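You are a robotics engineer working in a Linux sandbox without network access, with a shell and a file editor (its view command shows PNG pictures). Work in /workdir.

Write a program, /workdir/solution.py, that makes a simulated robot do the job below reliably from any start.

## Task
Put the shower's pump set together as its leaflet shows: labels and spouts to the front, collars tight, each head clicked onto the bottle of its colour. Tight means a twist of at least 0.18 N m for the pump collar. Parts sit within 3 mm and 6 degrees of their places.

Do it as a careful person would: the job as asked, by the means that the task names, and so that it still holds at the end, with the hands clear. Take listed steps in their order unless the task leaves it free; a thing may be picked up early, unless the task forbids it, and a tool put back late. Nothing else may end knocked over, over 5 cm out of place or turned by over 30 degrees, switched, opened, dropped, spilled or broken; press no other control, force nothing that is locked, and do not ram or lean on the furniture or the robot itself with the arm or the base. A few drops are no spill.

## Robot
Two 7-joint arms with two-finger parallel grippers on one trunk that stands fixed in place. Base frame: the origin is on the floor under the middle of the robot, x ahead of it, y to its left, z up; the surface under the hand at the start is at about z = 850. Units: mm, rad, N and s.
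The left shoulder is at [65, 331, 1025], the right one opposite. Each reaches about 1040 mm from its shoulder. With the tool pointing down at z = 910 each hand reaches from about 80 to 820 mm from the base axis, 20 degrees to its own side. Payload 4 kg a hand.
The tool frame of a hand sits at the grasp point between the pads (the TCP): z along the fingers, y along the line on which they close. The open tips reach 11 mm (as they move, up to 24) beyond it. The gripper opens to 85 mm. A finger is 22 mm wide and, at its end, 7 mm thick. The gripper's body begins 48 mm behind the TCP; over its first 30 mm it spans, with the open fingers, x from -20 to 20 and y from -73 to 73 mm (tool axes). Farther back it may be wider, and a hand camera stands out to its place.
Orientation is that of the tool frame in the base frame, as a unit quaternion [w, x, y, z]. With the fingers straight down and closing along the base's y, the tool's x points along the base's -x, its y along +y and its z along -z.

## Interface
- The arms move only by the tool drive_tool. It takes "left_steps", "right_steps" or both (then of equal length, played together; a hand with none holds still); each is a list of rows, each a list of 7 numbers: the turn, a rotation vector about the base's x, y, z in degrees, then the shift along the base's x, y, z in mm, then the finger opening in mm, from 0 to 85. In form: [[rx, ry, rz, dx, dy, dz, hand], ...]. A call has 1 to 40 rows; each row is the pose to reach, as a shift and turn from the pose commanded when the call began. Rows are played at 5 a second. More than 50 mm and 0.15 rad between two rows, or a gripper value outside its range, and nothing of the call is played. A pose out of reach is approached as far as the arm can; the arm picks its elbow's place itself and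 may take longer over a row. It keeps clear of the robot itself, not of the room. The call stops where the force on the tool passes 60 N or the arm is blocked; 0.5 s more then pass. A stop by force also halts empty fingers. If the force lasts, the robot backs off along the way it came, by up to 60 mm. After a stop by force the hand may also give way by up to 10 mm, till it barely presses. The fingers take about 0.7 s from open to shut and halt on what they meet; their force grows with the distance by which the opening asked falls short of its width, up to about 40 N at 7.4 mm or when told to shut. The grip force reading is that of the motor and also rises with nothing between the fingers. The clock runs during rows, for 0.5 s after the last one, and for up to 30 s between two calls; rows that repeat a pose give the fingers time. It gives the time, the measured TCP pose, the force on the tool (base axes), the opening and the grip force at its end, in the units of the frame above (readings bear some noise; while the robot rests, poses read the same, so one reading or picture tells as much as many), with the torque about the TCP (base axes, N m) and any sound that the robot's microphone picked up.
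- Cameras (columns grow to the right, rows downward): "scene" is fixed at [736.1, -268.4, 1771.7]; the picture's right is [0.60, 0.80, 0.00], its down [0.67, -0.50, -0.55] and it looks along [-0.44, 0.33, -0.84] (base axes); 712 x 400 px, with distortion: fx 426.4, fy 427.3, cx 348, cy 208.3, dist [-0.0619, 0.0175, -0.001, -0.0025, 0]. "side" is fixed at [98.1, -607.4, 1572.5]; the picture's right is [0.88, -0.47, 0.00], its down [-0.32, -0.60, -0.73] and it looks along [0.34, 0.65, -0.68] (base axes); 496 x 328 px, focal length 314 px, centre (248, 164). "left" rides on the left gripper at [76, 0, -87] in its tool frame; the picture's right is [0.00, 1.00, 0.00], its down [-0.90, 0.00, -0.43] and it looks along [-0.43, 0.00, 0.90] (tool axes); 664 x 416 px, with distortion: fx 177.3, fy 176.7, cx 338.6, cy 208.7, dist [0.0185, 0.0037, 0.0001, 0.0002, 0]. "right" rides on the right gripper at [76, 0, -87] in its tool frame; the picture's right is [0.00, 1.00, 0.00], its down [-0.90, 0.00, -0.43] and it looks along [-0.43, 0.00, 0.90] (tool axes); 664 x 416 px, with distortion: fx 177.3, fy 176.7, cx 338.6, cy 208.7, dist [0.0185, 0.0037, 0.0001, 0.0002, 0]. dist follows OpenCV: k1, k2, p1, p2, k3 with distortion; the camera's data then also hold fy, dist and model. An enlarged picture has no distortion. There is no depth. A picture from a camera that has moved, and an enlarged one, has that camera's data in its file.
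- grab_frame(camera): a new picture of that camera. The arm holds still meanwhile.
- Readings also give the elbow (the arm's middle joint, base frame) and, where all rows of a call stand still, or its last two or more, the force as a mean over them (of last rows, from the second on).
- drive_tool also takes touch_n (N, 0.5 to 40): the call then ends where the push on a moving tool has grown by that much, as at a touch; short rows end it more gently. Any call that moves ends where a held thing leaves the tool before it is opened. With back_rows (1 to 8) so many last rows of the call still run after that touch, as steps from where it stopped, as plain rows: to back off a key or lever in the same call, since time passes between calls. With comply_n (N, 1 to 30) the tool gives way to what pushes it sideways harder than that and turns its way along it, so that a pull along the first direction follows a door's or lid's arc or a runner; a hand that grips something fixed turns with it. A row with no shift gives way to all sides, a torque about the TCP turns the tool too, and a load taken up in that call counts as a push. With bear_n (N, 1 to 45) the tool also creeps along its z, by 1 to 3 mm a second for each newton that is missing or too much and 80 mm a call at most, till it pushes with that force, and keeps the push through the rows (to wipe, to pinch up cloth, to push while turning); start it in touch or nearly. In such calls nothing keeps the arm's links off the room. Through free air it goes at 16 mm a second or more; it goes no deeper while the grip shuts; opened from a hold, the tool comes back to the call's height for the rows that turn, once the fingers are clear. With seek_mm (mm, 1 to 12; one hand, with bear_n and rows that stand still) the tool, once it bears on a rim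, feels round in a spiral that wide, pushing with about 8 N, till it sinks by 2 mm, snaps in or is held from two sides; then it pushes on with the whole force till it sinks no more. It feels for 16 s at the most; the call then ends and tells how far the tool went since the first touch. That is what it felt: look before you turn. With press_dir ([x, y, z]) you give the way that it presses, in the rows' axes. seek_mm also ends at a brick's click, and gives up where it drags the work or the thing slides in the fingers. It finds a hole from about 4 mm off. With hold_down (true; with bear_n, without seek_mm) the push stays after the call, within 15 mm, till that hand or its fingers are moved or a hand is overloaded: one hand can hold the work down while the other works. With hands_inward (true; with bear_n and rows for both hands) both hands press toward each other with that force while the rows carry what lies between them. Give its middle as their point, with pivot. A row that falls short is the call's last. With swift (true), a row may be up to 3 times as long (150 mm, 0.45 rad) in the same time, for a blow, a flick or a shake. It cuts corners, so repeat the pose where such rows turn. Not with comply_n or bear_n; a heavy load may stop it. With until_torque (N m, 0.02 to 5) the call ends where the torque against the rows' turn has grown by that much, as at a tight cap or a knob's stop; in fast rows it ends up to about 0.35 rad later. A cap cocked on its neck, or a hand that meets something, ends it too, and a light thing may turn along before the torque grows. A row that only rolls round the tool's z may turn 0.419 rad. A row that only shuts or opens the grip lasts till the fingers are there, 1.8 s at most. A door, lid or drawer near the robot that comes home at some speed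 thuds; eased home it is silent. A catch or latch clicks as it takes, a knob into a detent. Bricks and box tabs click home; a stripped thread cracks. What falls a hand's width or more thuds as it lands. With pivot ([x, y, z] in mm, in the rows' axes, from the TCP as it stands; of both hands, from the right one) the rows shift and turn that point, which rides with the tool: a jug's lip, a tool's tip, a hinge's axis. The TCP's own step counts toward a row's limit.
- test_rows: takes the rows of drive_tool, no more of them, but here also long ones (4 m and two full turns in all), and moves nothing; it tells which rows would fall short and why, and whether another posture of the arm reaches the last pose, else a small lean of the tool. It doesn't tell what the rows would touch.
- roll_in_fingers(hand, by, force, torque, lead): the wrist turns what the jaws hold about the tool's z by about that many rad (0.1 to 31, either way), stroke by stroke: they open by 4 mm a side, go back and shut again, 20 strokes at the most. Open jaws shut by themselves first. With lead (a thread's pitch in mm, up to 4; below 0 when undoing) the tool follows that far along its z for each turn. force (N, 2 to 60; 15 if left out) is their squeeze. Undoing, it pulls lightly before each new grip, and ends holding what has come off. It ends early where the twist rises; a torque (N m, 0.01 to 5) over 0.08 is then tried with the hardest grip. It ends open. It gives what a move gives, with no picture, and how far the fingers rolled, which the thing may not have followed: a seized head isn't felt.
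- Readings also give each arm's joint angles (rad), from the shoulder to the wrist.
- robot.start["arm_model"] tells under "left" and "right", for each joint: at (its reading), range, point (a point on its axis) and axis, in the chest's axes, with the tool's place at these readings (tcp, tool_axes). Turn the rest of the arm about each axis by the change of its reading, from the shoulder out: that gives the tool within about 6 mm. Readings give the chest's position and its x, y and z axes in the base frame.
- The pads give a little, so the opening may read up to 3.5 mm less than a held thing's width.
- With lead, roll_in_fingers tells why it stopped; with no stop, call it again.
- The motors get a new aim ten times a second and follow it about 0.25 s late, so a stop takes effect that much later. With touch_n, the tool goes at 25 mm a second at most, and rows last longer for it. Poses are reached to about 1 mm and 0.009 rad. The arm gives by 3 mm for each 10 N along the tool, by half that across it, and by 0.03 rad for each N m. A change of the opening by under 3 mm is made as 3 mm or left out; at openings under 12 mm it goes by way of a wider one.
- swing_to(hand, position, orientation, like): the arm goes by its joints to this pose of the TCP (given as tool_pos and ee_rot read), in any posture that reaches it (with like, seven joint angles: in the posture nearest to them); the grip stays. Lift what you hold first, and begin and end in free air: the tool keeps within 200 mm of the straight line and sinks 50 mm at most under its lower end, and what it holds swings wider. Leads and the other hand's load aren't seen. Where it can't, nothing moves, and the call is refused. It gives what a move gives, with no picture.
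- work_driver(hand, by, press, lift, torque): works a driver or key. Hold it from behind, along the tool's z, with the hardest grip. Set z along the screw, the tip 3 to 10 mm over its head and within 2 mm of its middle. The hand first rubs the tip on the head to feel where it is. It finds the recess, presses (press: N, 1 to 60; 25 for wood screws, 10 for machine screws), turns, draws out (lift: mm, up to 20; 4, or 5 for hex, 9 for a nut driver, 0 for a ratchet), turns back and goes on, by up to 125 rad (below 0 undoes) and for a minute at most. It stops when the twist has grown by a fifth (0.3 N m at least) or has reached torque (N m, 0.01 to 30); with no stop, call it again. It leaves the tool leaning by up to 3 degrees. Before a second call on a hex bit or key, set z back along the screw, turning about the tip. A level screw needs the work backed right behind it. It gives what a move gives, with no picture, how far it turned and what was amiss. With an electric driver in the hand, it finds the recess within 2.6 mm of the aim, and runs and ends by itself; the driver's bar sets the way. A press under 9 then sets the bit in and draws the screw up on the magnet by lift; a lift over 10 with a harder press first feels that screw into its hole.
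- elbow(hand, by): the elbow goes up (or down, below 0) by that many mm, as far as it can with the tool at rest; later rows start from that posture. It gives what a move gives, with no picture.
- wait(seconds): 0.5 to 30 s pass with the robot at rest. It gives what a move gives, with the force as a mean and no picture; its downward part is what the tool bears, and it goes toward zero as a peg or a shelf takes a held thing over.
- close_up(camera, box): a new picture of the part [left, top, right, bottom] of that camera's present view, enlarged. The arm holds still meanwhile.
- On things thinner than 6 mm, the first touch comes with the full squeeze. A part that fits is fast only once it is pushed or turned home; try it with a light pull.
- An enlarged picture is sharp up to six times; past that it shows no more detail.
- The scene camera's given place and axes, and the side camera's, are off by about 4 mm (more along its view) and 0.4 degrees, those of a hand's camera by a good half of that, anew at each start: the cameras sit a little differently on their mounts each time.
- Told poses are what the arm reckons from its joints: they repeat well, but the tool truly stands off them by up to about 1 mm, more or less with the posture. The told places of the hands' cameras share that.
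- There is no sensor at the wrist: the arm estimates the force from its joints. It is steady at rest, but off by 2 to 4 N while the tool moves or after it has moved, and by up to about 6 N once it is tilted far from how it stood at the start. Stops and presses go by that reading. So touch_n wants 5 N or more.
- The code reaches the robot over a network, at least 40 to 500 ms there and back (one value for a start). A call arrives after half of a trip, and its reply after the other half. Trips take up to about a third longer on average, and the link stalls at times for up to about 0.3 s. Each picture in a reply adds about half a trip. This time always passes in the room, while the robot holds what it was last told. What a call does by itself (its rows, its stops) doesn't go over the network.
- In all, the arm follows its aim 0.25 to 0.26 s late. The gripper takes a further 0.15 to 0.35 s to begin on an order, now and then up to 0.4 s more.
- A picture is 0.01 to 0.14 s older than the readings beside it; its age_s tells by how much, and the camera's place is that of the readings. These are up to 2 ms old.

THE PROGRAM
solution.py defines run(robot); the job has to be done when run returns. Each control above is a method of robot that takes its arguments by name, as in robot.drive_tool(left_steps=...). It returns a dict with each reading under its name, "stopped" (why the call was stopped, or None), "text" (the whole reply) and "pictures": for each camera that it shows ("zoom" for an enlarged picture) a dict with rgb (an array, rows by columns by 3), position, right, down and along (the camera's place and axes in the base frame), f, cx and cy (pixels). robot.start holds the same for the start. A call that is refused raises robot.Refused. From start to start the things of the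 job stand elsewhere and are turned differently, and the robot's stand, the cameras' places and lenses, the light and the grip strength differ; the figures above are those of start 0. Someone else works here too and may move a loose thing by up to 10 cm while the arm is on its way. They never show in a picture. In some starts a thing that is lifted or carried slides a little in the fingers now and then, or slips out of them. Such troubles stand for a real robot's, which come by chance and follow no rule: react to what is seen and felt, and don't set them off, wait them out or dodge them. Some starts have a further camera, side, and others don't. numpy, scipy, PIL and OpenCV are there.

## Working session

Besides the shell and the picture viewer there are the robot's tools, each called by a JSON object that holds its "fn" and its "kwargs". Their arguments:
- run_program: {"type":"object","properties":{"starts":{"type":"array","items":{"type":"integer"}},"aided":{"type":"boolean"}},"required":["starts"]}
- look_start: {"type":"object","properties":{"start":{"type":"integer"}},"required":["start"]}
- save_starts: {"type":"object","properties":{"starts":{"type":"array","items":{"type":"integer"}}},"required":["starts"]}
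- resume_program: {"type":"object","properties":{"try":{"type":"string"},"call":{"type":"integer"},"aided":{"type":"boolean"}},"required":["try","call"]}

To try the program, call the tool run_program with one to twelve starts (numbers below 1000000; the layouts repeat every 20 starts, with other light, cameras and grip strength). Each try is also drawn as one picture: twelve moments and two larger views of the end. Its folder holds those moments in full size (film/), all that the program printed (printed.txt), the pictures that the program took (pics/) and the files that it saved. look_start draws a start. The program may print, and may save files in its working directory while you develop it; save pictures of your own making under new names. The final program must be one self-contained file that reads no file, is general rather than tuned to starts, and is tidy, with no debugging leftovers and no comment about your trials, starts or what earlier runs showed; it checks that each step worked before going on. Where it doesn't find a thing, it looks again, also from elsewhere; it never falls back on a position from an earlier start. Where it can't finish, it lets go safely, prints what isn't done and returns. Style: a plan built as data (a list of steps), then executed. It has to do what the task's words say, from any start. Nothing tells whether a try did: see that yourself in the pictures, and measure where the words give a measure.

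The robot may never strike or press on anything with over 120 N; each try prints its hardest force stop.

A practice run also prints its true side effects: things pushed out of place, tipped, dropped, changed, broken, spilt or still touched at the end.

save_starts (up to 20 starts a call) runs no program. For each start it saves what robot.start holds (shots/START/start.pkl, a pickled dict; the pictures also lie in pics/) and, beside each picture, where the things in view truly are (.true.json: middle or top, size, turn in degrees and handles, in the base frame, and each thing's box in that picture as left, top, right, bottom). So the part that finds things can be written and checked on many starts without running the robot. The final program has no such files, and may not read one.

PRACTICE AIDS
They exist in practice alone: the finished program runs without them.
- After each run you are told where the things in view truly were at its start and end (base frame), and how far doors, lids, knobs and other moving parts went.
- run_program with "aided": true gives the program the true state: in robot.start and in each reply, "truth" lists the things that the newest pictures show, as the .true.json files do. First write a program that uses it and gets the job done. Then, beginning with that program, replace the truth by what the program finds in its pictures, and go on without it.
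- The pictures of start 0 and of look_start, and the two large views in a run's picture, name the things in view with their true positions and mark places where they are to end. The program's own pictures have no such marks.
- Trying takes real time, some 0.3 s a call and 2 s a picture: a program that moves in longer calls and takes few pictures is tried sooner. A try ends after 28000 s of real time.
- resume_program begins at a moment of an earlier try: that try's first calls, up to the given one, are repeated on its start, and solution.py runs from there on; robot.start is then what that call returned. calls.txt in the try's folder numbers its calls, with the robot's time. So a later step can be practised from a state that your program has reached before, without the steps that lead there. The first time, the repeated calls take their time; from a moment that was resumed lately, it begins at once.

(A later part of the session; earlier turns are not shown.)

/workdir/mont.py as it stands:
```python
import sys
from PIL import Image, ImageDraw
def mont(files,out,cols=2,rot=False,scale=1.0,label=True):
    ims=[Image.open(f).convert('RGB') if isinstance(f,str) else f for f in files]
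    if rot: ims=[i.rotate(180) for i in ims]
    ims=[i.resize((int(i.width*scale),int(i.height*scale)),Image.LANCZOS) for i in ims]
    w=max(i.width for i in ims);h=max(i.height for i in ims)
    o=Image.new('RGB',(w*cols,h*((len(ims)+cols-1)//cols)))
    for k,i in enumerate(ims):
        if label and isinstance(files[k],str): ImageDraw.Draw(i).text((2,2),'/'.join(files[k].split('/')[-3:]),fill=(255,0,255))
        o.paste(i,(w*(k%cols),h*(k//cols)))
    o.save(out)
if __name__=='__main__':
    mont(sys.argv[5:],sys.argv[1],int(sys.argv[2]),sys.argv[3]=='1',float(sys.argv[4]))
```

```bash
cd /workdir && cat src/40_arm.py src/55_hands.py
```

```text
# ---------------------------------------------------------------------------
# The arms.
# ---------------------------------------------------------------------------

FINGERS_DOWN = turn(x=180)


def tool_pose(position, azimuth, tilt=(0, 0, 0)):
    """Fingers down with the camera toward the azimuth, then tilted by a turn vector."""
    return shift(*position) @ turn(*tilt) @ turn(z=azimuth) @ FINGERS_DOWN


def azimuth_and_tilt(pose):
    tilt = turn_onto(-UP, pose[:3, 2])
    return heading((tilt.T @ pose)[:3, 0]), turn_vector(tilt)


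class Arm:
    """One arm with its camera. It keeps the commanded pose, to which all rows refer."""

    def __init__(self, robot, side, readings):
        self.robot, self.side, self.readings = robot, side, readings
        self.sign = 1 if side == "left" else -1
        model = readings["arm_model"][side]
        joints = np.array([*model["point"][1::2], model["tcp"]])
        self.shoulder = joints[0] + readings["chest position"]
        self.links = norm(np.diff(joints, axis=0), axis=1)
        self.aim = self.pose
        self.grip = min(85.0, self.opening)
        self.heard = ""
        self.camera = Camera(inv(self.pose) @ picture_pose(readings["pictures"][side]))

    def read(self, name):
        return np.array(self.readings[f"{self.side}_{name}"], float)

    @property
    def pose(self):
        pose = shift(*self.read("tool_pos"))
        pose[:3, :3] = Rotation.from_quat(np.roll(self.read("ee_rot"), -1)).as_matrix()
        return pose

    @property
    def opening(self):
        return float(self.read("opening"))

    def call(self, control, **arguments):
        try:
            reply = getattr(self.robot, control)(**arguments)
        except self.robot.Refused as refusal:
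            raise Trouble(f"{control} was refused: {refusal}") from refusal
        self.readings.update(reply)
        self.heard += str(reply.get("heard") or "")
        return reply

    def wrist(self, pose):
        """From the shoulder to the wrist at that pose."""
        return carry(pose, -self.links[2] * UP) - self.shoulder

    def forearm(self, pose):
        """The forearm's direction in the tool frame at that pose, with the elbow up."""
        (upper, fore, _), wrist = self.links, self.wrist(pose)
        way, along = unit(wrist), min(upper, (upper**2 - fore**2 + wrist @ wrist) / (2 * norm(wrist)))
        elbow = way * along + unit(UP - way * way[2]) * np.sqrt(upper**2 - along**2)
        return unit(wrist - elbow) @ pose[:3, :3]

    def wrist_turn(self, pose):
        """About how far the last joint is from the middle of its range at that pose."""
        return heading(self.forearm(pose))

    def reaches(self, pose):
        """Whether the arm gets to the pose with its joints well within range."""
        if not 265 < norm(self.wrist(pose)) < sum(self.links[:2]) - 15:
            return False
        return angle_between(self.forearm(pose), UP) < 112 and abs(self.wrist_turn(pose)) < 135

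    def eased(self, pose, foot=(0, 0, 0)):
        """The pose, leaned about a point of the tool frame as far as it takes to be in reach."""
        axis = unit(np.cross(pose[:3, 3] - self.shoulder, UP))
        leaned = (nudged(pose, (0, 0, 0, *(lean * axis)), foot) for lean in around(45, 3))
        return next(filter(self.reaches, leaned), pose)

    def play(self, poses, **options):
        rows = [[*turn_vector(pose @ inv(self.aim)), *(pose - self.aim)[:3, 3], self.grip] for pose in poses]
        reply = self.call("drive_tool", **{f"{self.side}_steps": np.array(rows).tolist()}, **options)
        self.aim = self.pose if reply["stopped"] or "bear_n" in options else poses[-1]
        return reply

    def way_to(self, goal, step):
        """Poses along a straight line, turning the way round that the last joint allows."""
        (start, tilt), (end, end_tilt) = azimuth_and_tilt(self.aim), azimuth_and_tilt(goal)

        def way(by):
            first, last = np.r_[self.aim[:3, 3], start, tilt], np.r_[goal[:3, 3], start + by, end_tilt]
            count = int(max(norm((last - first)[:3]) / step, (abs(by) + norm(end_tilt - tilt)) / 8)) + 1
            return [tool_pose(p[:3], p[3], p[4:]) for p in np.linspace(first, last, count + 1)[1:]]

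        now, by = -self.sign * np.degrees(self.read("joint angles")[6]), wrap(end - start)
        then = np.unwrap([now, *map(self.wrist_turn, way(by))], period=360)[-1]
        return way(by + wrap(then) - then)

    def move(self, goal, step=35.0, grip=None):
        """Goes to the goal through free air."""
        if grip is not None:
            self.grip = float(grip)
        for _ in range(2):
            poses = self.way_to(goal, step) + [goal]
            for chunk in np.array_split(poses, (len(poses) + 20) // 21):
                if stopped := self.play(chunk)["stopped"]:
                    raise Trouble(f"the {self.side} arm was stopped: {stopped}")
            error = np.r_[(self.pose - goal)[:3, 3], turn_vector(self.pose @ inv(goal))]
            if norm(error[:3]) < 2.5 and norm(error[3:]) < 2:
                self.aim = nudged(goal, 0.3 * error)
                return
            self.aim = self.pose
        raise Trouble(f"the {self.side} arm fell short of its goal")

    def feel(self, goal, force, step=1.5):
        """Goes slowly toward the goal until it meets that force; gives how far it stays short."""
        way = (goal - self.aim)[:3, 3]
        reply = self.play(self.way_to(goal, max(step, norm(way) / 37)) + [goal], touch_n=force)
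        if "left the tool" in str(reply["stopped"]):
            raise Trouble(f"the {self.side} hand has lost what it held")
        return (goal - self.pose)[:3, 3] @ unit(way)

    def approach(self, goal):
        """Goes on to a goal near things; a first touch may be a false one, a second is not."""
        if all(self.feel(goal, 8, step) > 2 for step in (5, 2)):
            raise Trouble(f"the {self.side} hand met something on its way")

    def step(self, way, step=10.0):
        self.move(shift(*way) @ self.aim, step)

    def home_in(self, goal, point):
        """Comes down onto the goal in small steps until a point of the tool frame is in line.

        Gives the shift by which the aim has to lie off the goal for that.
        """
        if norm((goal - self.aim)[:2, 3]) > 2 or norm(turn_vector(goal @ inv(self.aim))) > 2:
            self.move(shift(z=3) @ goal, 5)
        bias = np.zeros(3)
        for count, height in enumerate((1.5, 0, 1.5, 0, 1.5, 0)):
            self.play([shift(*(bias + UP * height)) @ goal])
            error = (carry(self.pose, point) - carry(goal, point)) * (1, 1, 0)
            if count and norm(error) < 0.3 + 0.03 * count:
                break
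            bias -= 0.5 * error
        print("homed", count, error, bias)  # DEV
        return shift(*bias)

    def over(self, pose, height, foot):
        return self.eased(shift(z=max(0.0, height - carry(pose, foot)[2])) @ pose, foot)

    def climb(self, height, foot=(0, 0, 0)):
        """Goes up until the foot, a point of the tool frame, is at that height or above it."""
        if carry(self.aim, foot)[2] < height - 5:
            self.move(self.over(self.aim, height, foot), 25.0)

    def travel(self, goal, height, grip=None, foot=(0, 0, 0)):
        """Goes up to the height, across, and down to the goal."""
        wound = abs(self.read("joint angles")[0] - self.easy_joints(self.aim)[0]) > 0.9
        height += 60 * wound
        over = self.over(goal, height, foot)
        self.climb(height, foot)
        if wound:
            self.swing(over)
        self.move(over, grip=grip)
        if not np.allclose(over, goal):
            self.move(goal, 25.0)

    def easy_joints(self, pose):
        """Roughly the joint angles for that pose with the elbow straight up."""
        joints = self.read("joint angles") * (0, 0, 0, 1, 0, 1, 0)
        joints[[0, 6]] = -self.sign * np.radians([heading(self.wrist(pose)), self.wrist_turn(pose)])
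        return joints

    def swing(self, goal):
        """Goes there by the joints, which unwinds a shoulder that has turned against the upper arm."""
        with contextlib.suppress(Trouble):
            self.call(
                "swing_to",
                hand=self.side,
                position=goal[:3, 3].tolist(),
                orientation=np.roll(Rotation.from_matrix(goal[:3, :3]).as_quat(), 1).tolist(),
                like=self.easy_joints(goal).tolist(),
            )
            self.aim = self.pose

    def set_grip(self, opening):
        self.grip = float(opening)
        self.play([self.aim] * 3)

    def look(self, point, width):
        """A close-up of the point that is at least that wide there, as far as the lens allows."""
        lens = self.robot.start["pictures"][self.side]
        size = np.array(lens["rgb"].shape[1::-1], float)
        seen = carry(inv(self.pose @ self.camera.mount), point)
        depth = max(seen[2], 20.0)
        half = size / 2 / np.clip(size[0] * depth / (lens["f"] * width), 1.3, 6.0)
        middle = np.clip(seen[:2] / depth * lens["f"] + (lens["cx"], lens["cy"]), half, size - half)
        box = [int(round(edge)) for edge in (*(middle - half), *(middle + half))]
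        picture = self.call("close_up", camera=self.side, box=box)["pictures"]["zoom"]
        tool = picture_pose(picture) @ inv(self.camera.told)
        tool[:3, 3] = self.read("tool_pos")
        return View(picture, self.camera, tool, self.opening)




# ---------------------------------------------------------------------------
# Taking parts, passing them from hand to hand, and letting them go.
# ---------------------------------------------------------------------------

FINGER_ROOM = 10.0
HEADROOM = 25.0
LIFT = 45.0
LEAST_DEPTH = 4.0
CRAMPED = 14.0


@dataclass(frozen=True)
class Grip:
    """A part's width and height where it is held, and how far the tips pass that place.

    The hand may spin about the part's axis, and pitch from its top (0) round to its foot (180).
    """

    width: float
    height: float
    depth: float
    squeeze: float
    spins: tuple = tuple(range(0, 360, 15))
    pitches: tuple = (0, 15, -15, 30, -30)

    @property
    def open(self):
        return self.width + FINGER_ROOM

    def tool(self, spin, pitch, short=0.0):
        """The tool's pose in the part's frame."""
        pinch = shift(z=self.height) @ turn(z=spin) @ FINGERS_DOWN @ turn(y=pitch)
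        return pinch @ shift(z=self.depth - short - tip_of(self.width))


TOP_GRIPS = {
    "bottle": Grip(24.4, 108, 7, 4),
    "barrel": Grip(24.2, 109.1, 9, 4),
    "spring": Grip(11.8, 17, 7, 3),
    "piston": Grip(8.2, 36, 9, 4),
    "collar": Grip(31.8, 9, 6, 5),
    "head": Grip(22, 10, 7, 6, (-120, -105, -90, -75, -60, 60, 75, 90, 105, 120)),
    "funnel": Grip(40.7, 51, 7, 4),
    "brush": Grip(20.2, 95, 10, 4),
}
ANY_PITCH = tuple(range(75, 286, 15))
LOW_GRIPS = {
    "bottle": [Grip(51.7, height, 8, 5, (0, 90, 180, 270), ANY_PITCH) for height in (45, 65, 25)],
    "barrel": [Grip(18, height, 6, 4, pitches=ANY_PITCH) for height in (80, 70)],
    "spring": [Grip(11.8, -3.5, 4.5, 3, pitches=(90, 270))],
    "piston": [Grip(12.1, height, 4.5, 4, pitches=ANY_PITCH) for height in (5, 11, -1)],
    "collar": [Grip(31.8, 6, 5, 5, pitches=ANY_PITCH)],
    "head": [Grip(22, 3, 4, 5, pitches=(180,)), Grip(22, -5, 8, 5, pitches=(90, 270))],
    "funnel": [Grip(8.4, 12, 5, 4, pitches=ANY_PITCH)],
    "brush": [Grip(11.8, height, 5, 4, pitches=ANY_PITCH) for height in (45, 28)],
}


@dataclass
class Load:
    """A part in a hand, with its pose in the tool frame and the pose from which it was taken."""

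    arm: Arm
    part: Thing
    grip: Grip
    hold: np.ndarray
    origin: np.ndarray

    @property
    def pose(self):
        return self.arm.pose @ self.hold

    @property
    def by_top(self):
        return self.grip == TOP_GRIPS[self.part.kind]

    def is_held(self):
        return abs(self.arm.opening - self.grip.width) < 2.0 and self.arm.read("finger_force") > 6

    def bring(self, pose, height):
        """Carries the part to that pose, on a way that keeps its foot at the height."""
        foot = self.hold[:3, 3]
        self.arm.travel(self.arm.eased(pose @ inv(self.hold), foot), height, foot=foot)


class Hands:
    """Chooses grasps, and keeps track of the one part that is held."""

    def __init__(self, scout):
        self.scout, self.bench = scout, scout.bench
        self.load = None

    def cost(self, arm, part, grip, tool):
        """How ill a pose suits the hand: out of reach, short of room, leaning or facing back."""
        if not (arm.reaches(tool) and arm.reaches(shift(z=LIFT) @ tool)):
            return np.inf
        opened, shut = (carry(tool, gripper_shape(opening).skin) for opening in (grip.open, grip.width))
        points = np.vstack([opened, shut[shut[:, 2] < tool[2, 3]], *(opened[k::5] + UP * 15 * k for k in range(1, 5))])
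        room = self.bench.gaps(points, part).min()
        azimuth, tilt = azimuth_and_tilt(tool)
        return 6 - room + 20 * np.clip(0.8 - room, 0, 1.5) + norm(tilt) / 20 + abs(azimuth) / 100

    def placing(self, arm, part, grasp, goal):
        """The cost of the best turn of a part about its axis at the goal, and that turn."""
        ahead = -azimuth_and_tilt(goal @ grasp)[0]
        spins = ahead + np.arange(0, 360, 20) if part.round else [0]
        return min((self.cost(arm, part, TOP_GRIPS[part.kind], goal @ turn(z=spin) @ grasp), spin) for spin in spins)

    def top_grasp(self, arm, part, goal, taking):
        """The cost and the grasp from the top that suits best, both for taking and at the goal."""
        grip, least, best = TOP_GRIPS[part.kind], np.inf, None
        for short, pitch in itertools.product(np.arange(0, grip.depth, 2), grip.pitches):
            placing = None
            for spin in grip.spins if 2.5 * short + 3 < least else ():
                grasp = grip.tool(spin, pitch, short)
                cost = 2.5 * short + taking(grasp)
                if cost < least and (placing is None or not part.round):
                    placing, _ = self.placing(arm, part, grasp, goal)
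                if cost < least and cost + placing < least:
                    least, best = cost + placing, grasp
        return least, best

    def grasps(self, arm, part, goal):
        """Ways to take the part as it lies, each as a cost, a grip and the tool's pose in the part's frame."""
        if lean_of(part.pose) < MOST_LEAN:
            grip = TOP_GRIPS[part.kind]
            cost, grasp = self.top_grasp(arm, part, goal, lambda grasp: self.cost(arm, part, grip, part.pose @ grasp))
            yield cost, grip, grasp
            return
        level = 0 if part.kind == "bottle" else heading(part.pose[2])
        for rank, grip in enumerate(LOW_GRIPS[part.kind]):
            shorts = np.arange(0, grip.depth - LEAST_DEPTH + 0.1, 2)
            for spin, pitch, short in itertools.product(grip.spins, grip.pitches, shorts):
                grasp = grip.tool(level + spin, pitch, short)
                if lean_of(part.pose @ grasp) < 180 - MOST_LEAN:
                    continue
                if part.shape.gap(inv(grasp), gripper_shape(grip.width + 2).skin, 2).min() < 0.3:
                    continue
                for aside in (0, -3, 3):
                    cost = self.cost(arm, part, grip, part.pose @ grasp @ shift(y=aside))
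                    yield cost + rank + short + abs(aside) / 2, grip, grasp @ shift(y=aside)

    def sweeps(self, arm, part):
        """Starts and ends of strokes by which the shut fingers push the part toward free room, the best first."""
        gaps, skin, tips = self.bench.gaps, carry(part.pose, part.shape.skin), gripper_shape(0).skin
        ground, strokes = np.array([*part.middle[:2], skin[:, 2].min()]), []
        patch = ground + hoops(*((3, radius) for radius in span(5, part.shape.reach + 15, 4)))
        heights = np.arange(1.5, 0.75 * np.ptp(skin[:, 2]), 4.3)[:5]
        for angle, length in itertools.product(range(0, 360, 15), (15, 30, 50, 80)):
            way, side = turn(z=angle)[:3, :2].T
            steps = span(0, length + 5, 5)[:, None, None] * way
            if gaps(np.vstack(skin + UP + steps[1:-1]), part).min() < -0.5:
                continue
            cost = 100 * np.mean(gaps(patch + length * way, part) < 2) + length * (1.5 - way[0]) / 20
            behind = ground + way * (((skin - ground) @ way).min() - 14) + UP * tip_of(0)
            for height, aside, twist in itertools.product(heights, around(12, 4), (0, 90)):
                if twist or abs(aside) < 10:
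                    start = tool_pose(behind + height * UP + aside * side, wrap(2 * (angle + twist)) / 2)
                    strokes.append((cost + height / 2 + abs(aside) + twist / 20, start, steps))
        for _, start, steps in sorted(strokes, key=lambda stroke: stroke[0]):
            end, hand = shift(*steps[-1, 0]) @ start, carry(start, tips)
            paths = (hand[hand[:, 2] < start[2, 3]], np.vstack(hand + steps))
            if all(gaps(path, part).min() > 1 for path in paths) and arm.reaches(start) and arm.reaches(end):
                yield start, end

    def make_room(self, arm, part):
        """Pushes a part that the fingers cannot get round to a better place, if there is a way."""
        start, end = next(self.sweeps(arm, part), (None, None))
        if start is None:
            return
        print("sweep", fmt(start @ FINGERS_DOWN), (end - start)[:2, 3], now())  # DEV
        part.lose(part.pose)
        part.fumbles = 0
        self.scout.take_turn(arm)
        arm.travel(shift(z=40) @ start, self.bench.top() + 2 * HEADROOM, 0)
        arm.approach(start)
        arm.feel(end, 8)
        arm.step(LIFT * UP)
        raise Trouble(f"the {part.name} had to be pushed clear first")

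    def shut_on(self, arm, part, grip, pose):
        arm.set_grip(grip.width - grip.squeeze - 3 * (part.fumbles > 2))
        load = Load(arm, part, grip, inv(arm.pose) @ pose, pose)
        load.hold[1, 3] -= carry(load.hold, UP * grip.height)[1]
        if not load.is_held():
            arm.set_grip(max(grip.open, min(85.0, arm.opening + FINGER_ROOM)))
            raise Trouble(f"the fingers did not get hold of the {part.name}")
        return load

    def take(self, part, goal):
        """Looks at the part once more from close by, and lifts it."""
        scout, bench = self.scout, self.bench
        near = scout.nearest_arm(part.middle)
        for arm in (near, scout.other(near)):
            cost, grip, grasp = min(self.grasps(arm, part, goal), key=lambda way: way[0], default=[np.inf] * 3)
            if cost < np.inf:
                break
        if lean_of(part.pose) >= MOST_LEAN and cost + 5 * part.fumbles > CRAMPED:
            self.make_room(near, part)
        try:
            if cost == np.inf:
                bench.misses.append(part.middle)
                raise Trouble(f"the {part.name} is out of reach")
            print("grasp", arm.side, round(cost, 1), grip.height, fmt(grasp @ FINGERS_DOWN))  # DEV
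            way = part.pose[:3, 2] if grip == TOP_GRIPS[part.kind] else -(part.pose @ grasp)[:3, 2]
            scout.take_turn(arm)
            arm.travel(shift(*(40 * way)) @ part.pose @ grasp, bench.top() + 2 * HEADROOM, grip.open)
            view = arm.look(part.middle, 2 * part.shape.reach + 50)
            lean = 1.0 if part.kind in ("barrel", "brush") else 0.2
            pose, share = align([view], part.shape, part.pose, 3, (1, 1, 0.1, lean, lean, 2), bench.bodies(part))
            print("PICK", part.name, fmt(pose), "moved", (pose - part.pose)[:3, 3], round(share, 2))  # DEV
            dbg(f"pick {part.name}", [(view, part.shape, pose)])  # DEV
            if share < 0.65:
                bench.misses.append(part.middle)
            if share < 0.45:
                raise Trouble(f"the {part.name} is no longer where it was")
            part.fumbles += 1
            arm.approach(pose @ grasp)
            self.load = self.shut_on(arm, part, grip, pose)
        finally:
            part.lose(part.pose)
        if lean_of(pose) < 10 and pose[2, 3] < bench.table + 10:
            part.home = pose
        elif part.home is None:
            part.home = shift(*part.last_seen[:2], bench.floor(part.last_seen))
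        arm.step(LIFT * way)
        part.fumbles = 0

    def meeting(self, taker, grasp):
        """The part's pose in the air at which both hands reach it most easily."""
        load, options = self.load, []
        for x, lean, spin in itertools.product((430, 370), range(0, 91, 15), range(0, 360, 15)):
            pose = shift(x, 0, self.bench.table + 330) @ turn(x=-taker.sign * lean) @ turn(z=spin)
            pose = pose @ shift(z=-load.grip.height)
            tools = {load.arm: pose @ inv(load.hold), taker: pose @ grasp}
            if all(arm.reaches(tool) and arm.reaches(tool @ shift(z=-100)) for arm, tool in tools.items()):
                strain = [angle_between(tool[:3, 2], np.array([0, -arm.sign, -1])) for arm, tool in tools.items()]
                strain += [arm.wrist_turn(tool) / 5 for arm, tool in tools.items()]
                options.append((norm(strain), pose))
        return min(options, key=lambda option: option[0], default=(np.inf, None))

    def pass_over(self, goal):
        """Lets the other hand take a part by its top, which was out of reach as it lay."""
        load = self.load
        part, giver, taker = load.part, load.arm, self.scout.other(load.arm)
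        grip, holding = TOP_GRIPS[part.kind], gripper_shape(load.grip.width)
        fingers = np.vstack([gripper_shape(opening).skin for opening in (grip.open, grip.width)])

        def taking(grasp):
            room = holding.gap(inv(load.hold), carry(grasp, fingers), 6).min()
            return np.inf if room < 1.5 else 3 * (6 - room) + self.meeting(taker, grasp)[0] / 20

        cost, grasp = self.top_grasp(taker, part, goal, taking)
        if cost == np.inf:
            raise Trouble(f"the {part.name} cannot be passed to the other hand")
        _, pose = self.meeting(taker, grasp)
        print("pass", round(cost, 1), fmt(grasp @ FINGERS_DOWN), fmt(pose), now())  # DEV
        for arm in (giver, taker):
            arm.climb(pose[2, 3])
        taker.move(pose @ grasp @ shift(z=-100), grip=grip.open)
        giver.move(pose @ inv(load.hold) @ shift(z=-100))
        giver.move(pose @ inv(load.hold), 20)
        try:
            dbg("pass", [(arm.look(carry(load.pose, part.shape.middle), 160), part.shape, load.pose) for arm in (giver, taker)])  # DEV
            taker.approach(load.pose @ grasp)
            self.load = self.shut_on(taker, part, grip, load.pose)
            giver.set_grip(load.grip.open)
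        finally:
            empty = self.scout.other(self.load.arm)
            empty.step(-100 * empty.aim[:3, 2])
        taker.step(-60 * taker.aim[:3, 2], 20)
        self.scout.stand_by(giver)

    def let_go(self):
        load, self.load = self.load, None
        load.part.lose(load.pose)
        load.arm.set_grip(load.grip.open)
        load.arm.step(LIFT * UP, 8)

    def put_back(self):
        """Sets the part in the hand down where it first stood or, if it is held low, where it lay."""
        if not self.load:
            return
        load, pose = self.load, self.load.origin
        self.scout.take_turn(load.arm)
        if load.by_top:
            turns = [load.part.home @ turn(z=spin) for spin in range(0, 360, 30 if load.part.round else 90)]
            pose = min(turns, key=lambda pose: self.cost(load.arm, load.part, load.grip, pose @ inv(load.hold)))
        load.bring(shift(z=LIFT) @ pose, self.bench.top() + HEADROOM)
        load.arm.feel(pose @ inv(load.hold), 6)
        self.let_go()

    def withdraw(self):
        """After trouble: notes whether the load is gone, lifts both hands clear, and lays a lying part back."""
        load = self.load
        if load:
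            load.arm.set_grip(load.arm.grip)
            if load.is_held():
                load.arm.climb(self.bench.top() + HEADROOM, load.hold[:3, 3])
            else:
                load.part.lose(load.pose)
                self.load = None
        for arm in self.scout.arms.values():
            arm.climb(self.bench.top() + 2 * HEADROOM)
        if self.load and not self.load.by_top:
            self.put_back()
```

```bash
cd /workdir && ls runs/028_start39/ | grep -E "d02[3-7]" ; cat dev/mont.py | head -30; cat dev/rec.py
```

```text
d0232_insp_green_head.jpg
d0240_insp_green_head.jpg
d0243_pick_blue_head.jpg
d0250_meas_blue_head.jpg
d0253_meas_blue_head.jpg
d0260_insp_blue_head.jpg
d0268_insp_blue_head.jpg
d0272_pick_blue_head.jpg
d0278_meas_blue_head.jpg


# ---- development wrapper: records every call ----
import pickle as _pickle, sys as _sys, traceback as _tb, time as _time, json as _json, builtins as _b
np.set_printoptions(precision=2, suppress=True, linewidth=200)
_T0 = _time.time(); _R = [None]; _OUT = [None]
def now(): return f'[real {_time.time() - _T0:.0f} cpu {_time.process_time():.0f}]'
def print(*a, **k):
    _b.print(*a, **k, file=_OUT[0])
    if a and isinstance(a[0], str) and len(a) == 1 and _OUT[0] and 'end' not in k: _b.print(f'#{len(_R[0].log) - 1}', a[0][:170])
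def fmt(p): return f"{p[:3,3]} lean {turn_vector(turn_onto(UP,p[:3,2]))[:2]} yaw {heading(p[:,0]):.1f}"
def dbg2(name, items):
    ims = {}
    for k, (o, seen) in enumerate(items):
        v = o.view; first = id(v) not in ims; im = ims.setdefault(id(v), v.rgb.copy())
        uv = v.pixels(carry(seen, o.points)); uv = np.rint(uv[v.frames(uv)]).astype(int); im[uv[:, 1], uv[:, 0]] = (0, 255, 255) if first else (255, 0, 255)
    cv2.imwrite(f'd{len(_R[0].log) - 1:04d}_{name.replace(" ", "_")}.jpg', np.hstack(list(ims.values()))[..., ::-1], [cv2.IMWRITE_JPEG_QUALITY, 93, cv2.IMWRITE_JPEG_SAMPLING_FACTOR, 0x111111])
def dbg(name, items): dbg2(name, [(Outline(*it), inv(it[0].pose) @ it[2]) for it in items])
class _P(_pickle.Pickler):
    def persistent_id(s, o):
        if isinstance(o, _Rec): return 'robot'
        if isinstance(o, dict) and 'left_tool_pos' in o: return 'readings'
        if isinstance(o, (Shape, type)) or callable(o) and hasattr(o, '__globals__'):
            for k, v in globals().items():
                if v is o: return k
class _U(_pickle.Unpickler):
    def persistent_load(s, k): return s.extra[k] if k in s.extra else globals()[k]
def checkpoint(robot, *state, name='cp'):
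    with open(f'{name}{len(robot.log) - 1:04d}.pkl', 'wb') as f: _P(f).dump(state)
def devretry(fitter, plan, what, attempts):
    try: retry(what, attempts)
    except Trouble as t:
        print(str(t)); fitter.hands.put_back(); bad = {plan[0].joint}
        for s in plan[1:]:
            if s.joint in bad or s.joint.base in bad or (plan[0].joint.base and str(s.joint).split()[-2:] == str(plan[0].joint).split()[-2:]): bad.add(s.joint); plan.remove(s)
def restore(robot, *state):
    if not robot.src: return None
    u = _U(open(f'/workdir/runs/{robot.src}/cp{robot.n:04d}.pkl', 'rb')); R = dict(robot.start); R.update(robot.wait(seconds=0.5)); u.extra = {'robot': robot, 'readings': R}
    return u.load()
class _Rec:
    def __init__(s, robot):
        s._r = robot; s.start = robot.start; s.Refused = robot.Refused; s.src = None
        if robot.start['t'] > 0.5:
            s.src, s.n = _json.load(open('/workdir/dev/resume.json')); s.start = s._fill(_pickle.load(open(f'/workdir/runs/{s.src}/log.pkl', 'rb'))[0][2])
        s.log = [('start', {}, s._strip(s.start))]
    def _fill(s, r):
        q = dict(r); q['pictures'] = {a: dict(b, rgb=cv2.imdecode(b['png'], 1)) for a, b in r.get('pictures', {}).items()}; return q
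    def _strip(s, r):
        q = dict(r); q['pictures'] = {a: {'png': cv2.imencode('.png', np.asarray(b['rgb'], np.uint8))[1], **{x: y for x, y in b.items() if x != 'rgb'}} for a, b in r.get('pictures', {}).items()}; return q
    def __getattr__(s, n):
        def f(**k):
            try: r = getattr(s._r, n)(**k)
            except s.Refused as e:
                s.log.append((n, k, {'refused': str(e)})); print('   #', len(s.log) - 1, n, 'REFUSED', e); raise
            s.log.append((n, k, s._strip(r)))
            if n in ('close_up', 'grab_frame'): print('   #', len(s.log) - 1, 'pic', k['camera'], now())
            elif n == 'test_rows': print('   #', len(s.log) - 1, n, r['text'][:300])
            else:
                h = k.get('hand') or ('left' if 'left_steps' in k else 'right')
                x = ' | '.join(l for l in r['text'].split('\n') if not l.startswith(('left_', 'right_', 'chest', 't:', 'left joints', 'right joints')))
                print('   #', len(s.log) - 1, n[:5], h[0], {a: b for a, b in k.items() if 'steps' not in a and a not in ('hand', 'like', 'position', 'orientation')} or '', 't', r.get('t'), r[h + '_tool_pos'], 'F', r[h + '_wrist_force'], 'Tz', r[h + '_ft_torque'][2], 'op', r[h + '_opening'], r[h + '_finger_force'], 'j7', r[h + '_joint angles'][6], x.replace('the force on the tool changed by as much as was asked; the commanded pose now lies on the row\'s line, as far along as the tool got', 'touch'))
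            return r
        return f
_run = run
def run(robot):
    _R[0] = r = _Rec(robot); _OUT[0] = open('out.txt', 'w', buffering=1)
    try: _run(r)
    except Exception: _tb.print_exc(file=_OUT[0]); _b.print(_tb.format_exc()[-600:])
    finally: print('END', now()); _pickle.dump(r.log, open('log.pkl', 'wb')); _OUT[0].close()cat: dev/mont.py: No such file or directory
```

```bash
cd /workdir && cat src/30_vision.py src/20_shapes.py
```

```text
# ---------------------------------------------------------------------------
# Pictures, and how shapes are fitted to them.
# ---------------------------------------------------------------------------

EDGE_DIRECTIONS = 8
TRAY_GREY = 120.0

# Ranges of hue, saturation and value, once the trays' grey is balanced to TRAY_GREY.
TINTS = {
    "orange": ((12, 36), (0.68, 1), (0.42, 9)),
    "amber": ((22, 48), (0.57, 1), (0.56, 9)),
    "green": ((85, 160), (0.28, 1), (0.12, 9)),
    "blue": ((195, 245), (0.38, 1), (0.15, 9)),
    "yellow": ((35, 60), (0.68, 1), (0.2, 9)),
    "red": ((-20, 14), (0.48, 1), (0.15, 9)),
    "purple": ((255, 310), (0.35, 1), (0.1, 9)),
    "white": ((-40, 320), (0, 0.22), (0.56, 9)),
    "paper": ((-40, 320), (0, 0.3), (0.3, 9)),
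    "grey": ((-40, 320), (0, 0.28), (0.15, 9)),
    "black": ((-40, 320), (0, 0.5), (0, 0.29)),
}


def picture_pose(picture):
    pose = shift(*picture["position"])
    axes = np.array([picture["right"], picture["down"], picture["along"]]).T
    pose[:3, :3] = Rotation.from_matrix(axes).as_matrix()
    return pose


def sample(image, pixels):
    column, row = np.moveaxis(np.rint(pixels).astype(int), -1, 0)
    return image[np.clip(row, 0, image.shape[0] - 1), np.clip(column, 0, image.shape[1] - 1)]


class Camera:
    """A hand camera: its mount as told and as measured, and its white balance."""

    def __init__(self, told):
        self.told = self.mount = told
        self.gains = np.ones(3, np.float32)


class View:
    """A close-up, with the pose and the opening that the hand had then."""

    def __init__(self, picture, camera, tool, opening):
        self.rgb, self.focus = np.asarray(picture["rgb"], np.uint8), float(picture["f"])
        self.centre = np.array([picture["cx"], picture["cy"]]) - 0.5
        self.camera, self.tool = camera, tool
        self.hand = gripper_shape(round(float(np.clip(opening, 0, 85.5)), 1))

    @property
    def pose(self):
        return self.tool @ self.camera.mount

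    @property
    def eye(self):
        return self.pose[:3, 3]

    def pixels(self, seen):
        return seen[..., :2] / np.maximum(seen[..., 2:], 1.0) * self.focus + self.centre

    def project(self, points):
        return self.pixels(carry(inv(self.pose), points))

    def scale(self, point):
        """Pixels per mm at the point."""
        return self.focus / np.maximum(carry(inv(self.pose), point)[..., 2], 1.0)

    def frames(self, pixels):
        return np.all((pixels > 3) & (pixels < np.array(self.rgb.shape[1::-1]) - 4), -1)

    def silhouette(self, shape, pose):
        mask = np.zeros(self.rgb.shape[:2], np.uint8)
        seen = inv(self.pose) @ pose
        for corners in shape.corners:
            points = carry(seen, corners)
            if points[:, 2].min() > 5:
                cv2.fillConvexPoly(mask, cv2.convexHull(np.int32(8 * self.pixels(points))), 1, shift=3)
        return mask

    def tint(self, name):
        """For each pixel, how much it looks like that colour, or like coiled wire."""
        colours = cv2.GaussianBlur(self.rgb * self.camera.gains, (0, 0), 0.6)
        if name == "wire":
            grey = np.log(colours.mean(2) + 40)
            ridges = cv2.morphologyEx(grey, cv2.MORPH_TOPHAT, cv2.getStructuringElement(cv2.MORPH_ELLIPSE, (5, 5)))
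            return np.clip(4 * cv2.GaussianBlur(np.clip((ridges - 0.05) / 0.06, 0, 1), (0, 0), 2.0), 0, 1)
        hsv = cv2.cvtColor(colours / 255, cv2.COLOR_RGB2HSV)
        hsv[..., 0] = (hsv[..., 0] + 40) % 360 - 40
        low, high = np.array(TINTS[name], float).T
        return cv2.inRange(hsv, low, high) / np.float32(255)

    @functools.lru_cache(maxsize=10)
    def slopes(self):
        image = cv2.GaussianBlur(np.sqrt(self.rgb.astype(np.float32) + 8) * 20, (0, 0), 1.0)
        return cv2.Sobel(image, -1, 1, 0) / 8, cv2.Sobel(image, -1, 0, 1) / 8

    @functools.lru_cache(maxsize=10)
    def edge_gaps(self):
        """For each pixel and direction, the distance to the nearest edge that runs that way."""
        gx, gy = self.slopes()
        xx, yy, xy = (gx * gx).sum(2), (gy * gy).sum(2), (gx * gy).sum(2)
        angle, strength = 0.5 * np.arctan2(2 * xy, xx - yy), 50 * np.sqrt(xx + yy)
        dx, dy = (np.int16(strength * part(angle)) for part in (np.cos, np.sin))
        edges = cv2.Canny(dx, dy, 110, 220, L2gradient=True) > 0
        ways = np.arange(EDGE_DIRECTIONS, dtype=np.float32) * np.float32(np.pi / EDGE_DIRECTIONS)
        blanks = [np.uint8(~(edges & (abs(np.cos(angle - way)) > 0.93))) for way in ways]
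        return np.dstack([cv2.distanceTransform(blank, cv2.DIST_L2, 3).clip(0, 99) for blank in blanks])


class Outline:
    """Those edges of a shape that one view shows, and their matches in the picture."""

    def __init__(self, view, shape, pose, others=()):
        points, tangents, shown = shape.contour(pose, view.eye)
        shown &= view.frames(view.project(points))
        hand = [] if shape is view.hand else [(view.hand, view.tool)]
        for body, place in [*hand, *others]:
            shown[shown] = ~body.hides(place, points[shown], view.eye, 0.3)
        shown[shown] = ~shape.hides(pose, points[shown], view.eye)
        self.view, self.count, self.votes = view, int(shown.sum()), shape.votes[shown]
        self.points, self.tangents = carry(inv(pose), points[shown]), tangents[shown] @ pose[:3, :3]
        self.doubt = np.hypot(1.0, shape.tolerance * view.scale(points[shown]))

    def trace(self, seen):
        """Pixels and normals of the edges, for a pose of the shape in the camera's frame."""
        pixels = self.view.pixels(carry(seen, self.points))
        way = unit(self.view.pixels(carry(seen, self.points + 0.1 * self.tangents)) - pixels)
        return pixels, way[:, ::-1] * (-1, 1)

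    def agreement(self, pose, shifts, slack):
        """For each shift of the pose, how many samples lie within the slack (mm) of an edge."""
        normals = self.trace(inv(self.view.pose) @ pose)[1]
        way = np.rint(np.arctan2(normals[:, 1], normals[:, 0]) / np.pi * EDGE_DIRECTIONS).astype(int)
        pixels = self.view.project(carry(pose, self.points) + shifts[:, None])
        gaps = self.view.edge_gaps()
        column, row = np.moveaxis(np.clip(np.rint(pixels), 0, np.array(gaps.shape[1::-1]) - 1).astype(int), -1, 0)
        reach = np.maximum(1.5, slack * self.view.scale(carry(pose, self.points)))
        return np.exp(-0.5 * (gaps[row, column, way % EDGE_DIRECTIONS] / reach) ** 2) @ self.votes

    def match(self, seen, reach):
        """Looks for an edge on either side of each sample, up to that many pixels away."""
        pixels, self.normals = self.trace(seen)
        steps = np.arange(-reach - 1, reach + 1.1, 0.5)
        probes = np.float32(pixels[:, None] + self.normals[:, None] * steps[:, None])
        gx, gy = (cv2.remap(slope, probes, None, cv2.INTER_LINEAR) for slope in self.view.slopes())
        nx, ny = self.normals[:, None, :1], self.normals[:, None, 1:]
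        across, along = norm(gx * nx + gy * ny, axis=2), norm(gy * nx - gx * ny, axis=2)
        here = across[:, 2:-2]
        peaks = (here > across[:, 1:-3]) & (here >= across[:, 3:-1]) & (here > np.maximum(1.5, 2 * along[:, 2:-2]))
        merit = peaks * np.sqrt(here) * np.exp(-2 * (steps[2:-2] / reach) ** 2)
        each, best = np.arange(self.count), merit.argmax(1) + 2
        before, at, after = (across[each, best + k] for k in (-2, 0, 2))
        offsets = steps[best] + np.clip(0.5 * (before - after) / (before - 2 * at + after - 1e-9), -0.5, 0.5)
        self.matches = pixels + self.normals * offsets[:, None]
        self.matched = (merit.max(1) > 0) & (self.votes == 1)

    def misses(self, seen):
        pixels = self.view.pixels(carry(seen, self.points))
        return (np.sum((pixels - self.matches) * self.normals, 1) / self.doubt)[self.matched]


def fit(outlines, seen_at, spread, reaches=(8, 5, 3, 3)):
    """The changes that lay the outlines onto their pictures' edges.

    seen_at gives, for a vector of changes, each shape's pose in its camera's frame;
    spread tells how large each change is expected to be.
    """
    spread = np.asarray(spread, float)
    axes = np.diag(spread)[spread > 0]
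    shown = [index for index, outline in enumerate(outlines) if outline.count]
    amounts = np.zeros(len(axes))

    def misses(amounts):
        poses = seen_at(amounts @ axes)
        return np.concatenate([[], *(outlines[index].misses(poses[index]) for index in shown)])

    for reach in reaches:
        poses = seen_at(amounts @ axes)
        for index in shown:
            outlines[index].match(poses[index], reach)
        now, step = misses(amounts), np.zeros(len(axes))
        slopes = np.array([(misses(amounts + 1e-4 * way) - now) / 1e-4 for way in np.eye(len(axes))])
        for _ in range(8):
            weights = 0.5 / (1 + ((now + step @ slopes) / (reach / 4)) ** 2) ** 2
            weighted = slopes * weights
            step = -np.linalg.solve(weighted @ slopes.T + np.eye(len(axes)), weighted @ now + amounts)
        amounts = amounts + step
    return amounts @ axes


def nudged(pose, change, pivot=(0, 0, 0)):
    """The pose shifted and turned in its parent's axes, about a point of its own."""
    centre = carry(pose, pivot)
    return shift(*(centre + change[:3])) @ turn(*change[3:6]) @ shift(*-centre) @ pose


def upended(shape, pose):
    return pose @ nudged(np.eye(4), (0, 0, 0, 0, 180, 0), shape.middle)


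def support(outlines, pose):
    """The share of the outlines that lies on edges of the pictures."""
    hits = sum(outline.agreement(pose, np.zeros((1, 3)), 0.4)[0] for outline in outlines if outline.count)
    return hits / max(12, sum(outline.votes.clip(0).sum() for outline in outlines))


def tint_peaks(views, marks, rests, low, high, step, count, tints=None):
    """The poses over a rectangle at which the marks fall best on their tints in all views.

    A mark is a tint, a weight and points; a rest is a pose over the base frame's origin.
    """
    pad = int(max(norm(points, axis=1).max() for _, _, points in marks) / step) + 2
    columns, rows = (int((b - a) / step) + 1 for a, b in zip(low, high))
    cells = grid(np.arange(-pad, columns + pad), np.arange(-pad, rows + pad), [0]) * step + (*low, 0)
    tints = tints or {tint: [view.tint(tint) for view in views] for tint, _, _ in marks}

    @functools.lru_cache(maxsize=None)
    def layer(tint, height):
        total, seen = 0.0, 0.3
        for view, mask in zip(views, tints[tint]):
            pixels = view.project(cells + UP * height)
            shown = view.frames(pixels)
            total, seen = total + shown * sample(mask, pixels), seen + shown
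        return np.float32(total / seen).reshape(columns + 2 * pad, rows + 2 * pad)

    scores = np.zeros((len(rests), columns, rows), np.float32)
    for score, rest in zip(scores, rests):
        for tint, weight, points in marks:
            for i, j, k in np.rint(carry(rest, points) / step).astype(int) + (pad, pad, 0):
                score += weight / len(points) * layer(tint, k * step)[i : i + columns, j : j + rows]
    best, peaks, clear = scores.max(0), [], int(10 / step) + 1
    for _ in range(count):
        i, j = np.unravel_index(best.argmax(), best.shape)
        peaks.append((best[i, j], shift(low[0] + i * step, low[1] + j * step) @ rests[scores[:, i, j].argmax()]))
        best[max(0, i - clear) : i + clear + 1, max(0, j - clear) : j + clear + 1] = -9
    return peaks


def coverage(views, evidence, shape, pose):
    """The evidence within a shape's silhouettes, and their area, both in square mm."""
    middle, sums = carry(pose, shape.middle), np.array([0.0, 1.0])
    for view, weights in zip(views, evidence):
        mask = view.silhouette(shape, pose)
        if area := cv2.countNonZero(mask) / view.scale(middle) ** 2:
            sums += cv2.mean(weights, mask)[0] * area, area
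    return sums


def fill_silhouettes(views, evidence, shape, pose):
    """Shifts and turns a shape until its silhouettes take in the most evidence."""

    def lack(change):
        return -coverage(views, evidence, shape, nudged(pose, change, shape.middle))[0]

    change = np.zeros(6)
    for size in (1.0, 0.4):
        simplex = change + size * np.vstack([np.zeros(6), np.diag([5, 5, 5, 15, 15, 15])])
        change = minimize(lack, change, method="Nelder-Mead", options={"initial_simplex": simplex, "maxfev": 150}).x
    return nudged(pose, change, shape.middle)


def balance(camera, views, points):
    """Sets the camera's white balance by the trays, which are most of what is grey at these points."""
    pixels = [view.project(points) for view in views]
    colours = np.vstack([sample(view.rgb, p[view.frames(p)]) for view, p in zip(views, pixels)]) + 1.0
    saturation = 1 - colours.min(1) / colours.max(1)
    grey = saturation < np.mean(np.percentile(saturation, (15, 70)))
    camera.gains = np.float32(TRAY_GREY / np.median(colours[grey], 0))


def outlines_of(views, shape, pose, others=()):
    return [outline for view in views if (outline := Outline(view, shape, pose, others)).count]


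def best_trial(outlines, poses, shifts, slack):
    """Of all the poses with all the shifts, the one whose outlines lie best on edges."""
    votes = np.zeros((len(poses), len(shifts))) - 1e-3 * norm(shifts, axis=1)
    for outline in outlines:
        votes += [outline.agreement(pose, shifts, slack) for pose in poses]
    pose, offset = np.unravel_index(votes.argmax(), votes.shape)
    return shift(*shifts[offset]) @ poses[pose]


def align(views, shape, pose, slide, spread, others=(), reaches=(6, 4, 3)):
    """Slides a shape onto the edges in the views, by up to slide mm, and fits it there.

    Gives the pose and its support; spread is as for fit, in the base frame's axes.
    """
    outlines = outlines_of(views, shape, pose, others)
    if not outlines:
        return pose, 0.0
    step = max(0.5, slide / 6)
    trials = [nudged(pose, (0, 0, 0, 0, 0, yaw), shape.middle) for yaw in around(2 * spread[5], 1.0)]
    pose = best_trial(outlines, trials, grid(around(slide, step), around(slide, step), [0]), step)
    eyes = np.array([inv(outline.view.pose) for outline in outlines])
    change = fit(outlines, lambda change: eyes @ nudged(pose, change, shape.middle), spread, reaches)
    pose = nudged(pose, change, shape.middle)
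    return pose, support(outlines, pose)


def calibrate(camera, finger_views, views, shape, pose):
    """Measures the camera's mount by the fingers and by a level shape seen from several sides."""
    camera.mount = camera.told
    fingers = [Outline(view, view.hand, view.tool) for view in finger_views]
    shifts = grid(span(-8.4, 8.4, 0.7), span(-8.4, 8.4, 0.7), span(-14, 14, 1.0))
    votes = sum(f.agreement(f.view.tool, shifts @ f.view.tool[:3, :3].T, 0.4) for f in fingers)
    camera.mount = mount = shift(*-shifts[votes.argmax()]) @ camera.told
    for slide in (12, 4):
        pose, _ = align(views, shape, pose, slide, (3, 3, 3, 0, 0, 2), reaches=(10, 7, 5))
    outlines = [Outline(view, shape, pose) for view in views]

    def seen_at(change):
        eye, place = inv(nudged(mount, change[:6])), nudged(pose, change[6:])
        return [eye] * len(fingers) + [eye @ inv(view.tool) @ place for view in views]

    change = fit(fingers + outlines, seen_at, (2, 2, 2, 0.3, 0.3, 0.3, 2, 2, 2, 0, 0, 1), (6, 5, 4, 3, 3))
    camera.mount, pose = nudged(mount, change[:6]), nudged(pose, change[6:])
    return pose, support(outlines, pose), np.mean([support([f], f.view.tool) for f in fingers])


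# ---------------------------------------------------------------------------
# The shapes of the kit. Each origin is the middle of the foot; the front is -y.
# ---------------------------------------------------------------------------

POCKETS = {"orange": (-76, 24), "green": (0, 24), "blue": (76, 24)}
FUNNEL_SOCKET, BRUSH_SOCKET = (-40, -34), (45, -34)
CADDY_FLOOR, TRAY_FLOOR, NOMINAL_TABLE = 16.0, 5.0, 850.0


def post(x, y, low, high, radius):
    return Rod((x, y, low), (x, y, high), radius)


def caddy_shape():
    solids, edges = [Block((-120, -60, 0), (120, 60, CADDY_FLOOR), 2)], []
    for (x, y), top, outer, inner in ((FUNNEL_SOCKET, 40, 10.3, 4.9), (BRUSH_SOCKET, 44, 11.8, 6.4)):
        solids.append(post(x, y, CADDY_FLOOR, top, outer))
        edges += [ring(top, outer, x, y), ring(top, inner, x, y)]
    for x, y in POCKETS.values():
        edges += [rectangle(x, y, 41.7, half, half) for half in (26.85, 32.7)]
        for side in (-1, 1):
            solids.append(Block((x + side * 26.85, y - 32.7, 16), (x + side * 32.7, y + 32.7, 41.7)))
            solids.append(Block((x - 32.7, y + side * 26.85, 16), (x + 32.7, y + side * 32.7, 41.7)))
    return Shape(solids, edges, tolerance=0.1)


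def tray_shape(holders):
    solids = [Block((-125, -130, 0), (125, 130, TRAY_FLOOR))]
    for side in (-1, 1):
        solids.append(Block((side * 122, -130, 0), (side * 125, 130, 9)))
        solids.append(Block((-125, side * 127, 0), (125, side * 130, 9)))
    solids += [post(x, y, TRAY_FLOOR, top, radius) for x, y, top, radius in holders]
    rims = [ring(top, radius, x, y, 3.0) for x, y, top, radius in holders]
    return Shape(solids, [rectangle(0, 0, z, 124.8, 129.8, 5.0) for z in (0, 9)] + rims)


def tip_of(opening):
    """How far the finger tips reach beyond the TCP; they swing on links of 57.5 mm."""
    return np.sqrt(57.5**2 - (opening / 2 - 5.7) ** 2) - 33.6


@functools.lru_cache(maxsize=64)
def gripper_shape(opening):
    """The hand in its tool frame: palm, wrist, plug, camera and both fingers."""
    tip, y = tip_of(opening), opening / 2 - 0.1
    solids = [
        Block((-20, -43, -102), (20, 43, -48)),
        Rod(-200, -101, 39),
        Block((-57, -16, -120), (-28, 16, -82)),
        Block((38, -8, -127), (70, 8, -100)),
        Block((63, -15, -116), (98, 15, -82)),
        Block((30, -47, -170), (80, 47, -143)),
    ]
    edges = []
    for s in (-1, 1):
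        solids += [
            Block((-11, s * y, tip - 37.5), (11, s * (y + 6.7), tip)),
            Block((-7.5, s * (y + 6), tip - 38), (7.5, s * (y + 13.8), tip - 5)),
            Block((-17, s * (y + 2), tip - 56), (17, s * (y + 16), tip - 37)),
            Block((-19.5, s * 8, -50), (19.5, s * (y + 16), tip - 56)),
            Rod((0, s * (y + 26), tip - 48), (0, s * (58 + y / 6), -62 - y / 2), 10),
        ]
        edges += [
            line((-10.5, s * y, tip - 8), (-10.5, s * y, tip - 28)),
            line((11, s * (y + 1.5), tip - 2.95), (11, s * (y + 6), tip - 2.95), step=0.25),
            line((11, s * (y + 6.7), tip - 3), (11, s * (y + 6.7), tip - 20)),
            line((11, s * (y + 1.58), tip - 4), (11, s * (y + 1.58), tip - 28)),
        ]
    return Shape(solids, edges, outlined=False, tolerance=0.0)


CADDY = caddy_shape()
SMALL_PARTS_TRAY = tray_shape(
    [(-42, y, 13, 9.8) for y in (92, 37, -18)]
    + [(-92, y, 11, 9.8) for y in (92, 38, -16)]
    + [(95, y, 11, 3.6) for y in (89, 21, -47)]
)
TALL_PARTS_TRAY = tray_shape(
    [(-1, y, 35, 6.3) for y in (-90, -28, 34)] + [(-80, -68.5, 26, 7), (-79, 20.5, 32, 9)]
)
LEAFLET_LEAN = turn(y=30.5)
LEAFLET = Shape(
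    [Placed(Block((0, -212, 0), (6, 212, 303)), LEAFLET_LEAN)],
    [polygon(carry(LEAFLET_LEAN, [(0, -212, 0), (0, 212, 0), (0, 212, 303), (0, -212, 303)]), 6.0)],
    outlined=False,
)
BOTTLE = Shape(
    [Block((-25.85, -25.85, 0), (25.85, 25.85, 97.6), 5.7), Rod(97.6, 113.5, 12.4)],
    [ring(113.5, 12.3, step=2), ring(113.5, 9.6, step=2), ring(97.8, 12.7, step=2)],
)
BARREL = Shape(
    [Rod(108.1, 110.1, 12.1), Rod(69.5, 108.1, 9), Rod(62, 69.5, 2.6, 9), Rod(0, 62, 2.6)],
    [ring(110.1, 12.1), ring(108.1, 12.1), ring(110.1, 6.55), ring(69.5, 9), ring(0, 2.6)],
)
SPRING = Shape(
    [Rod(0.5, 21.2, 5.85)],
    [ring(0.5, 5.85), ring(21.2, 5.85, step=0.6), ring(21.2, 4.85, step=0.6)],
    hints=[(-0.7, ring(z, 5.5, step=0.6)) for z in (-2.5, 24.2)] + [(0.5, ring(z, 5.85)) for z in span(3, 19, 2)],
)
PISTON = Shape(
    [Rod(0, 0.8, 5.3, 6.05), Rod(0.8, 10, 6.05), Rod(10, 43.1, 4.1), Rod(43.1, 44, 4.1, 3.35)],
    [ring(0.8, 6.05, step=0.8), ring(10, 6.05, step=0.8), ring(43.1, 4.1), ring(44, 3.35, step=0.5)],
)
COLLAR = Shape(
    [Rod(0, 13.6, 15.9), Rod(13.6, 16.9, 15.9, 15), Rod(16.9, 21, 15, 7.6)],
    [ring(0, 15.9), ring(0, 13), ring(16.9, 15), ring(21, 4.75, step=0.6)],
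)
HEAD = Shape(
    [
        Rod(0, 16.5, 11),
        Rod(16.5, 18, 11, 9.5),
        Rod((0, -8, 13), (0, -30, 12), 3.8, 3.7),
        Rod((0, -30, 12), (0, -37.3, 8), 3.7, 3.3),
    ],
    [ring(0, 11), ring(0, 4.7, step=0.6), ring(16.5, 11), ring(18, 9.5)],
)
FUNNEL = Shape(
    [Rod(46, 55.7, 21.1), Rod(25.5, 46, 4.2, 21.1), Rod(0, 25.5, 4.2)],
    [ring(55.7, 21.1), ring(55.7, 18.4), ring(46, 21.1), ring(0, 4.2)],
)
BRUSH = Shape(
    [Rod(71, 104, 10.35), Rod(58, 71, 1.2), Rod(0, 58, 5.9)],
    [ring(104, 10.25), ring(71, 10.35), ring(58, 5.9), ring(0, 5.9)],
)
```

```bash
cd /workdir && ls; rm -f v/*.png; python mont.py v/a.png 1 0 1 runs/028_start39/d0260_insp_blue_head.jpg runs/028_start39/d0268_insp_blue_head.jpg runs/028_start39/d0240_insp_green_head.jpg
```

```text
build.sh
dev
ed.py
mont.py
old
pics
runs
shots
solution.py
src
start0
v
```

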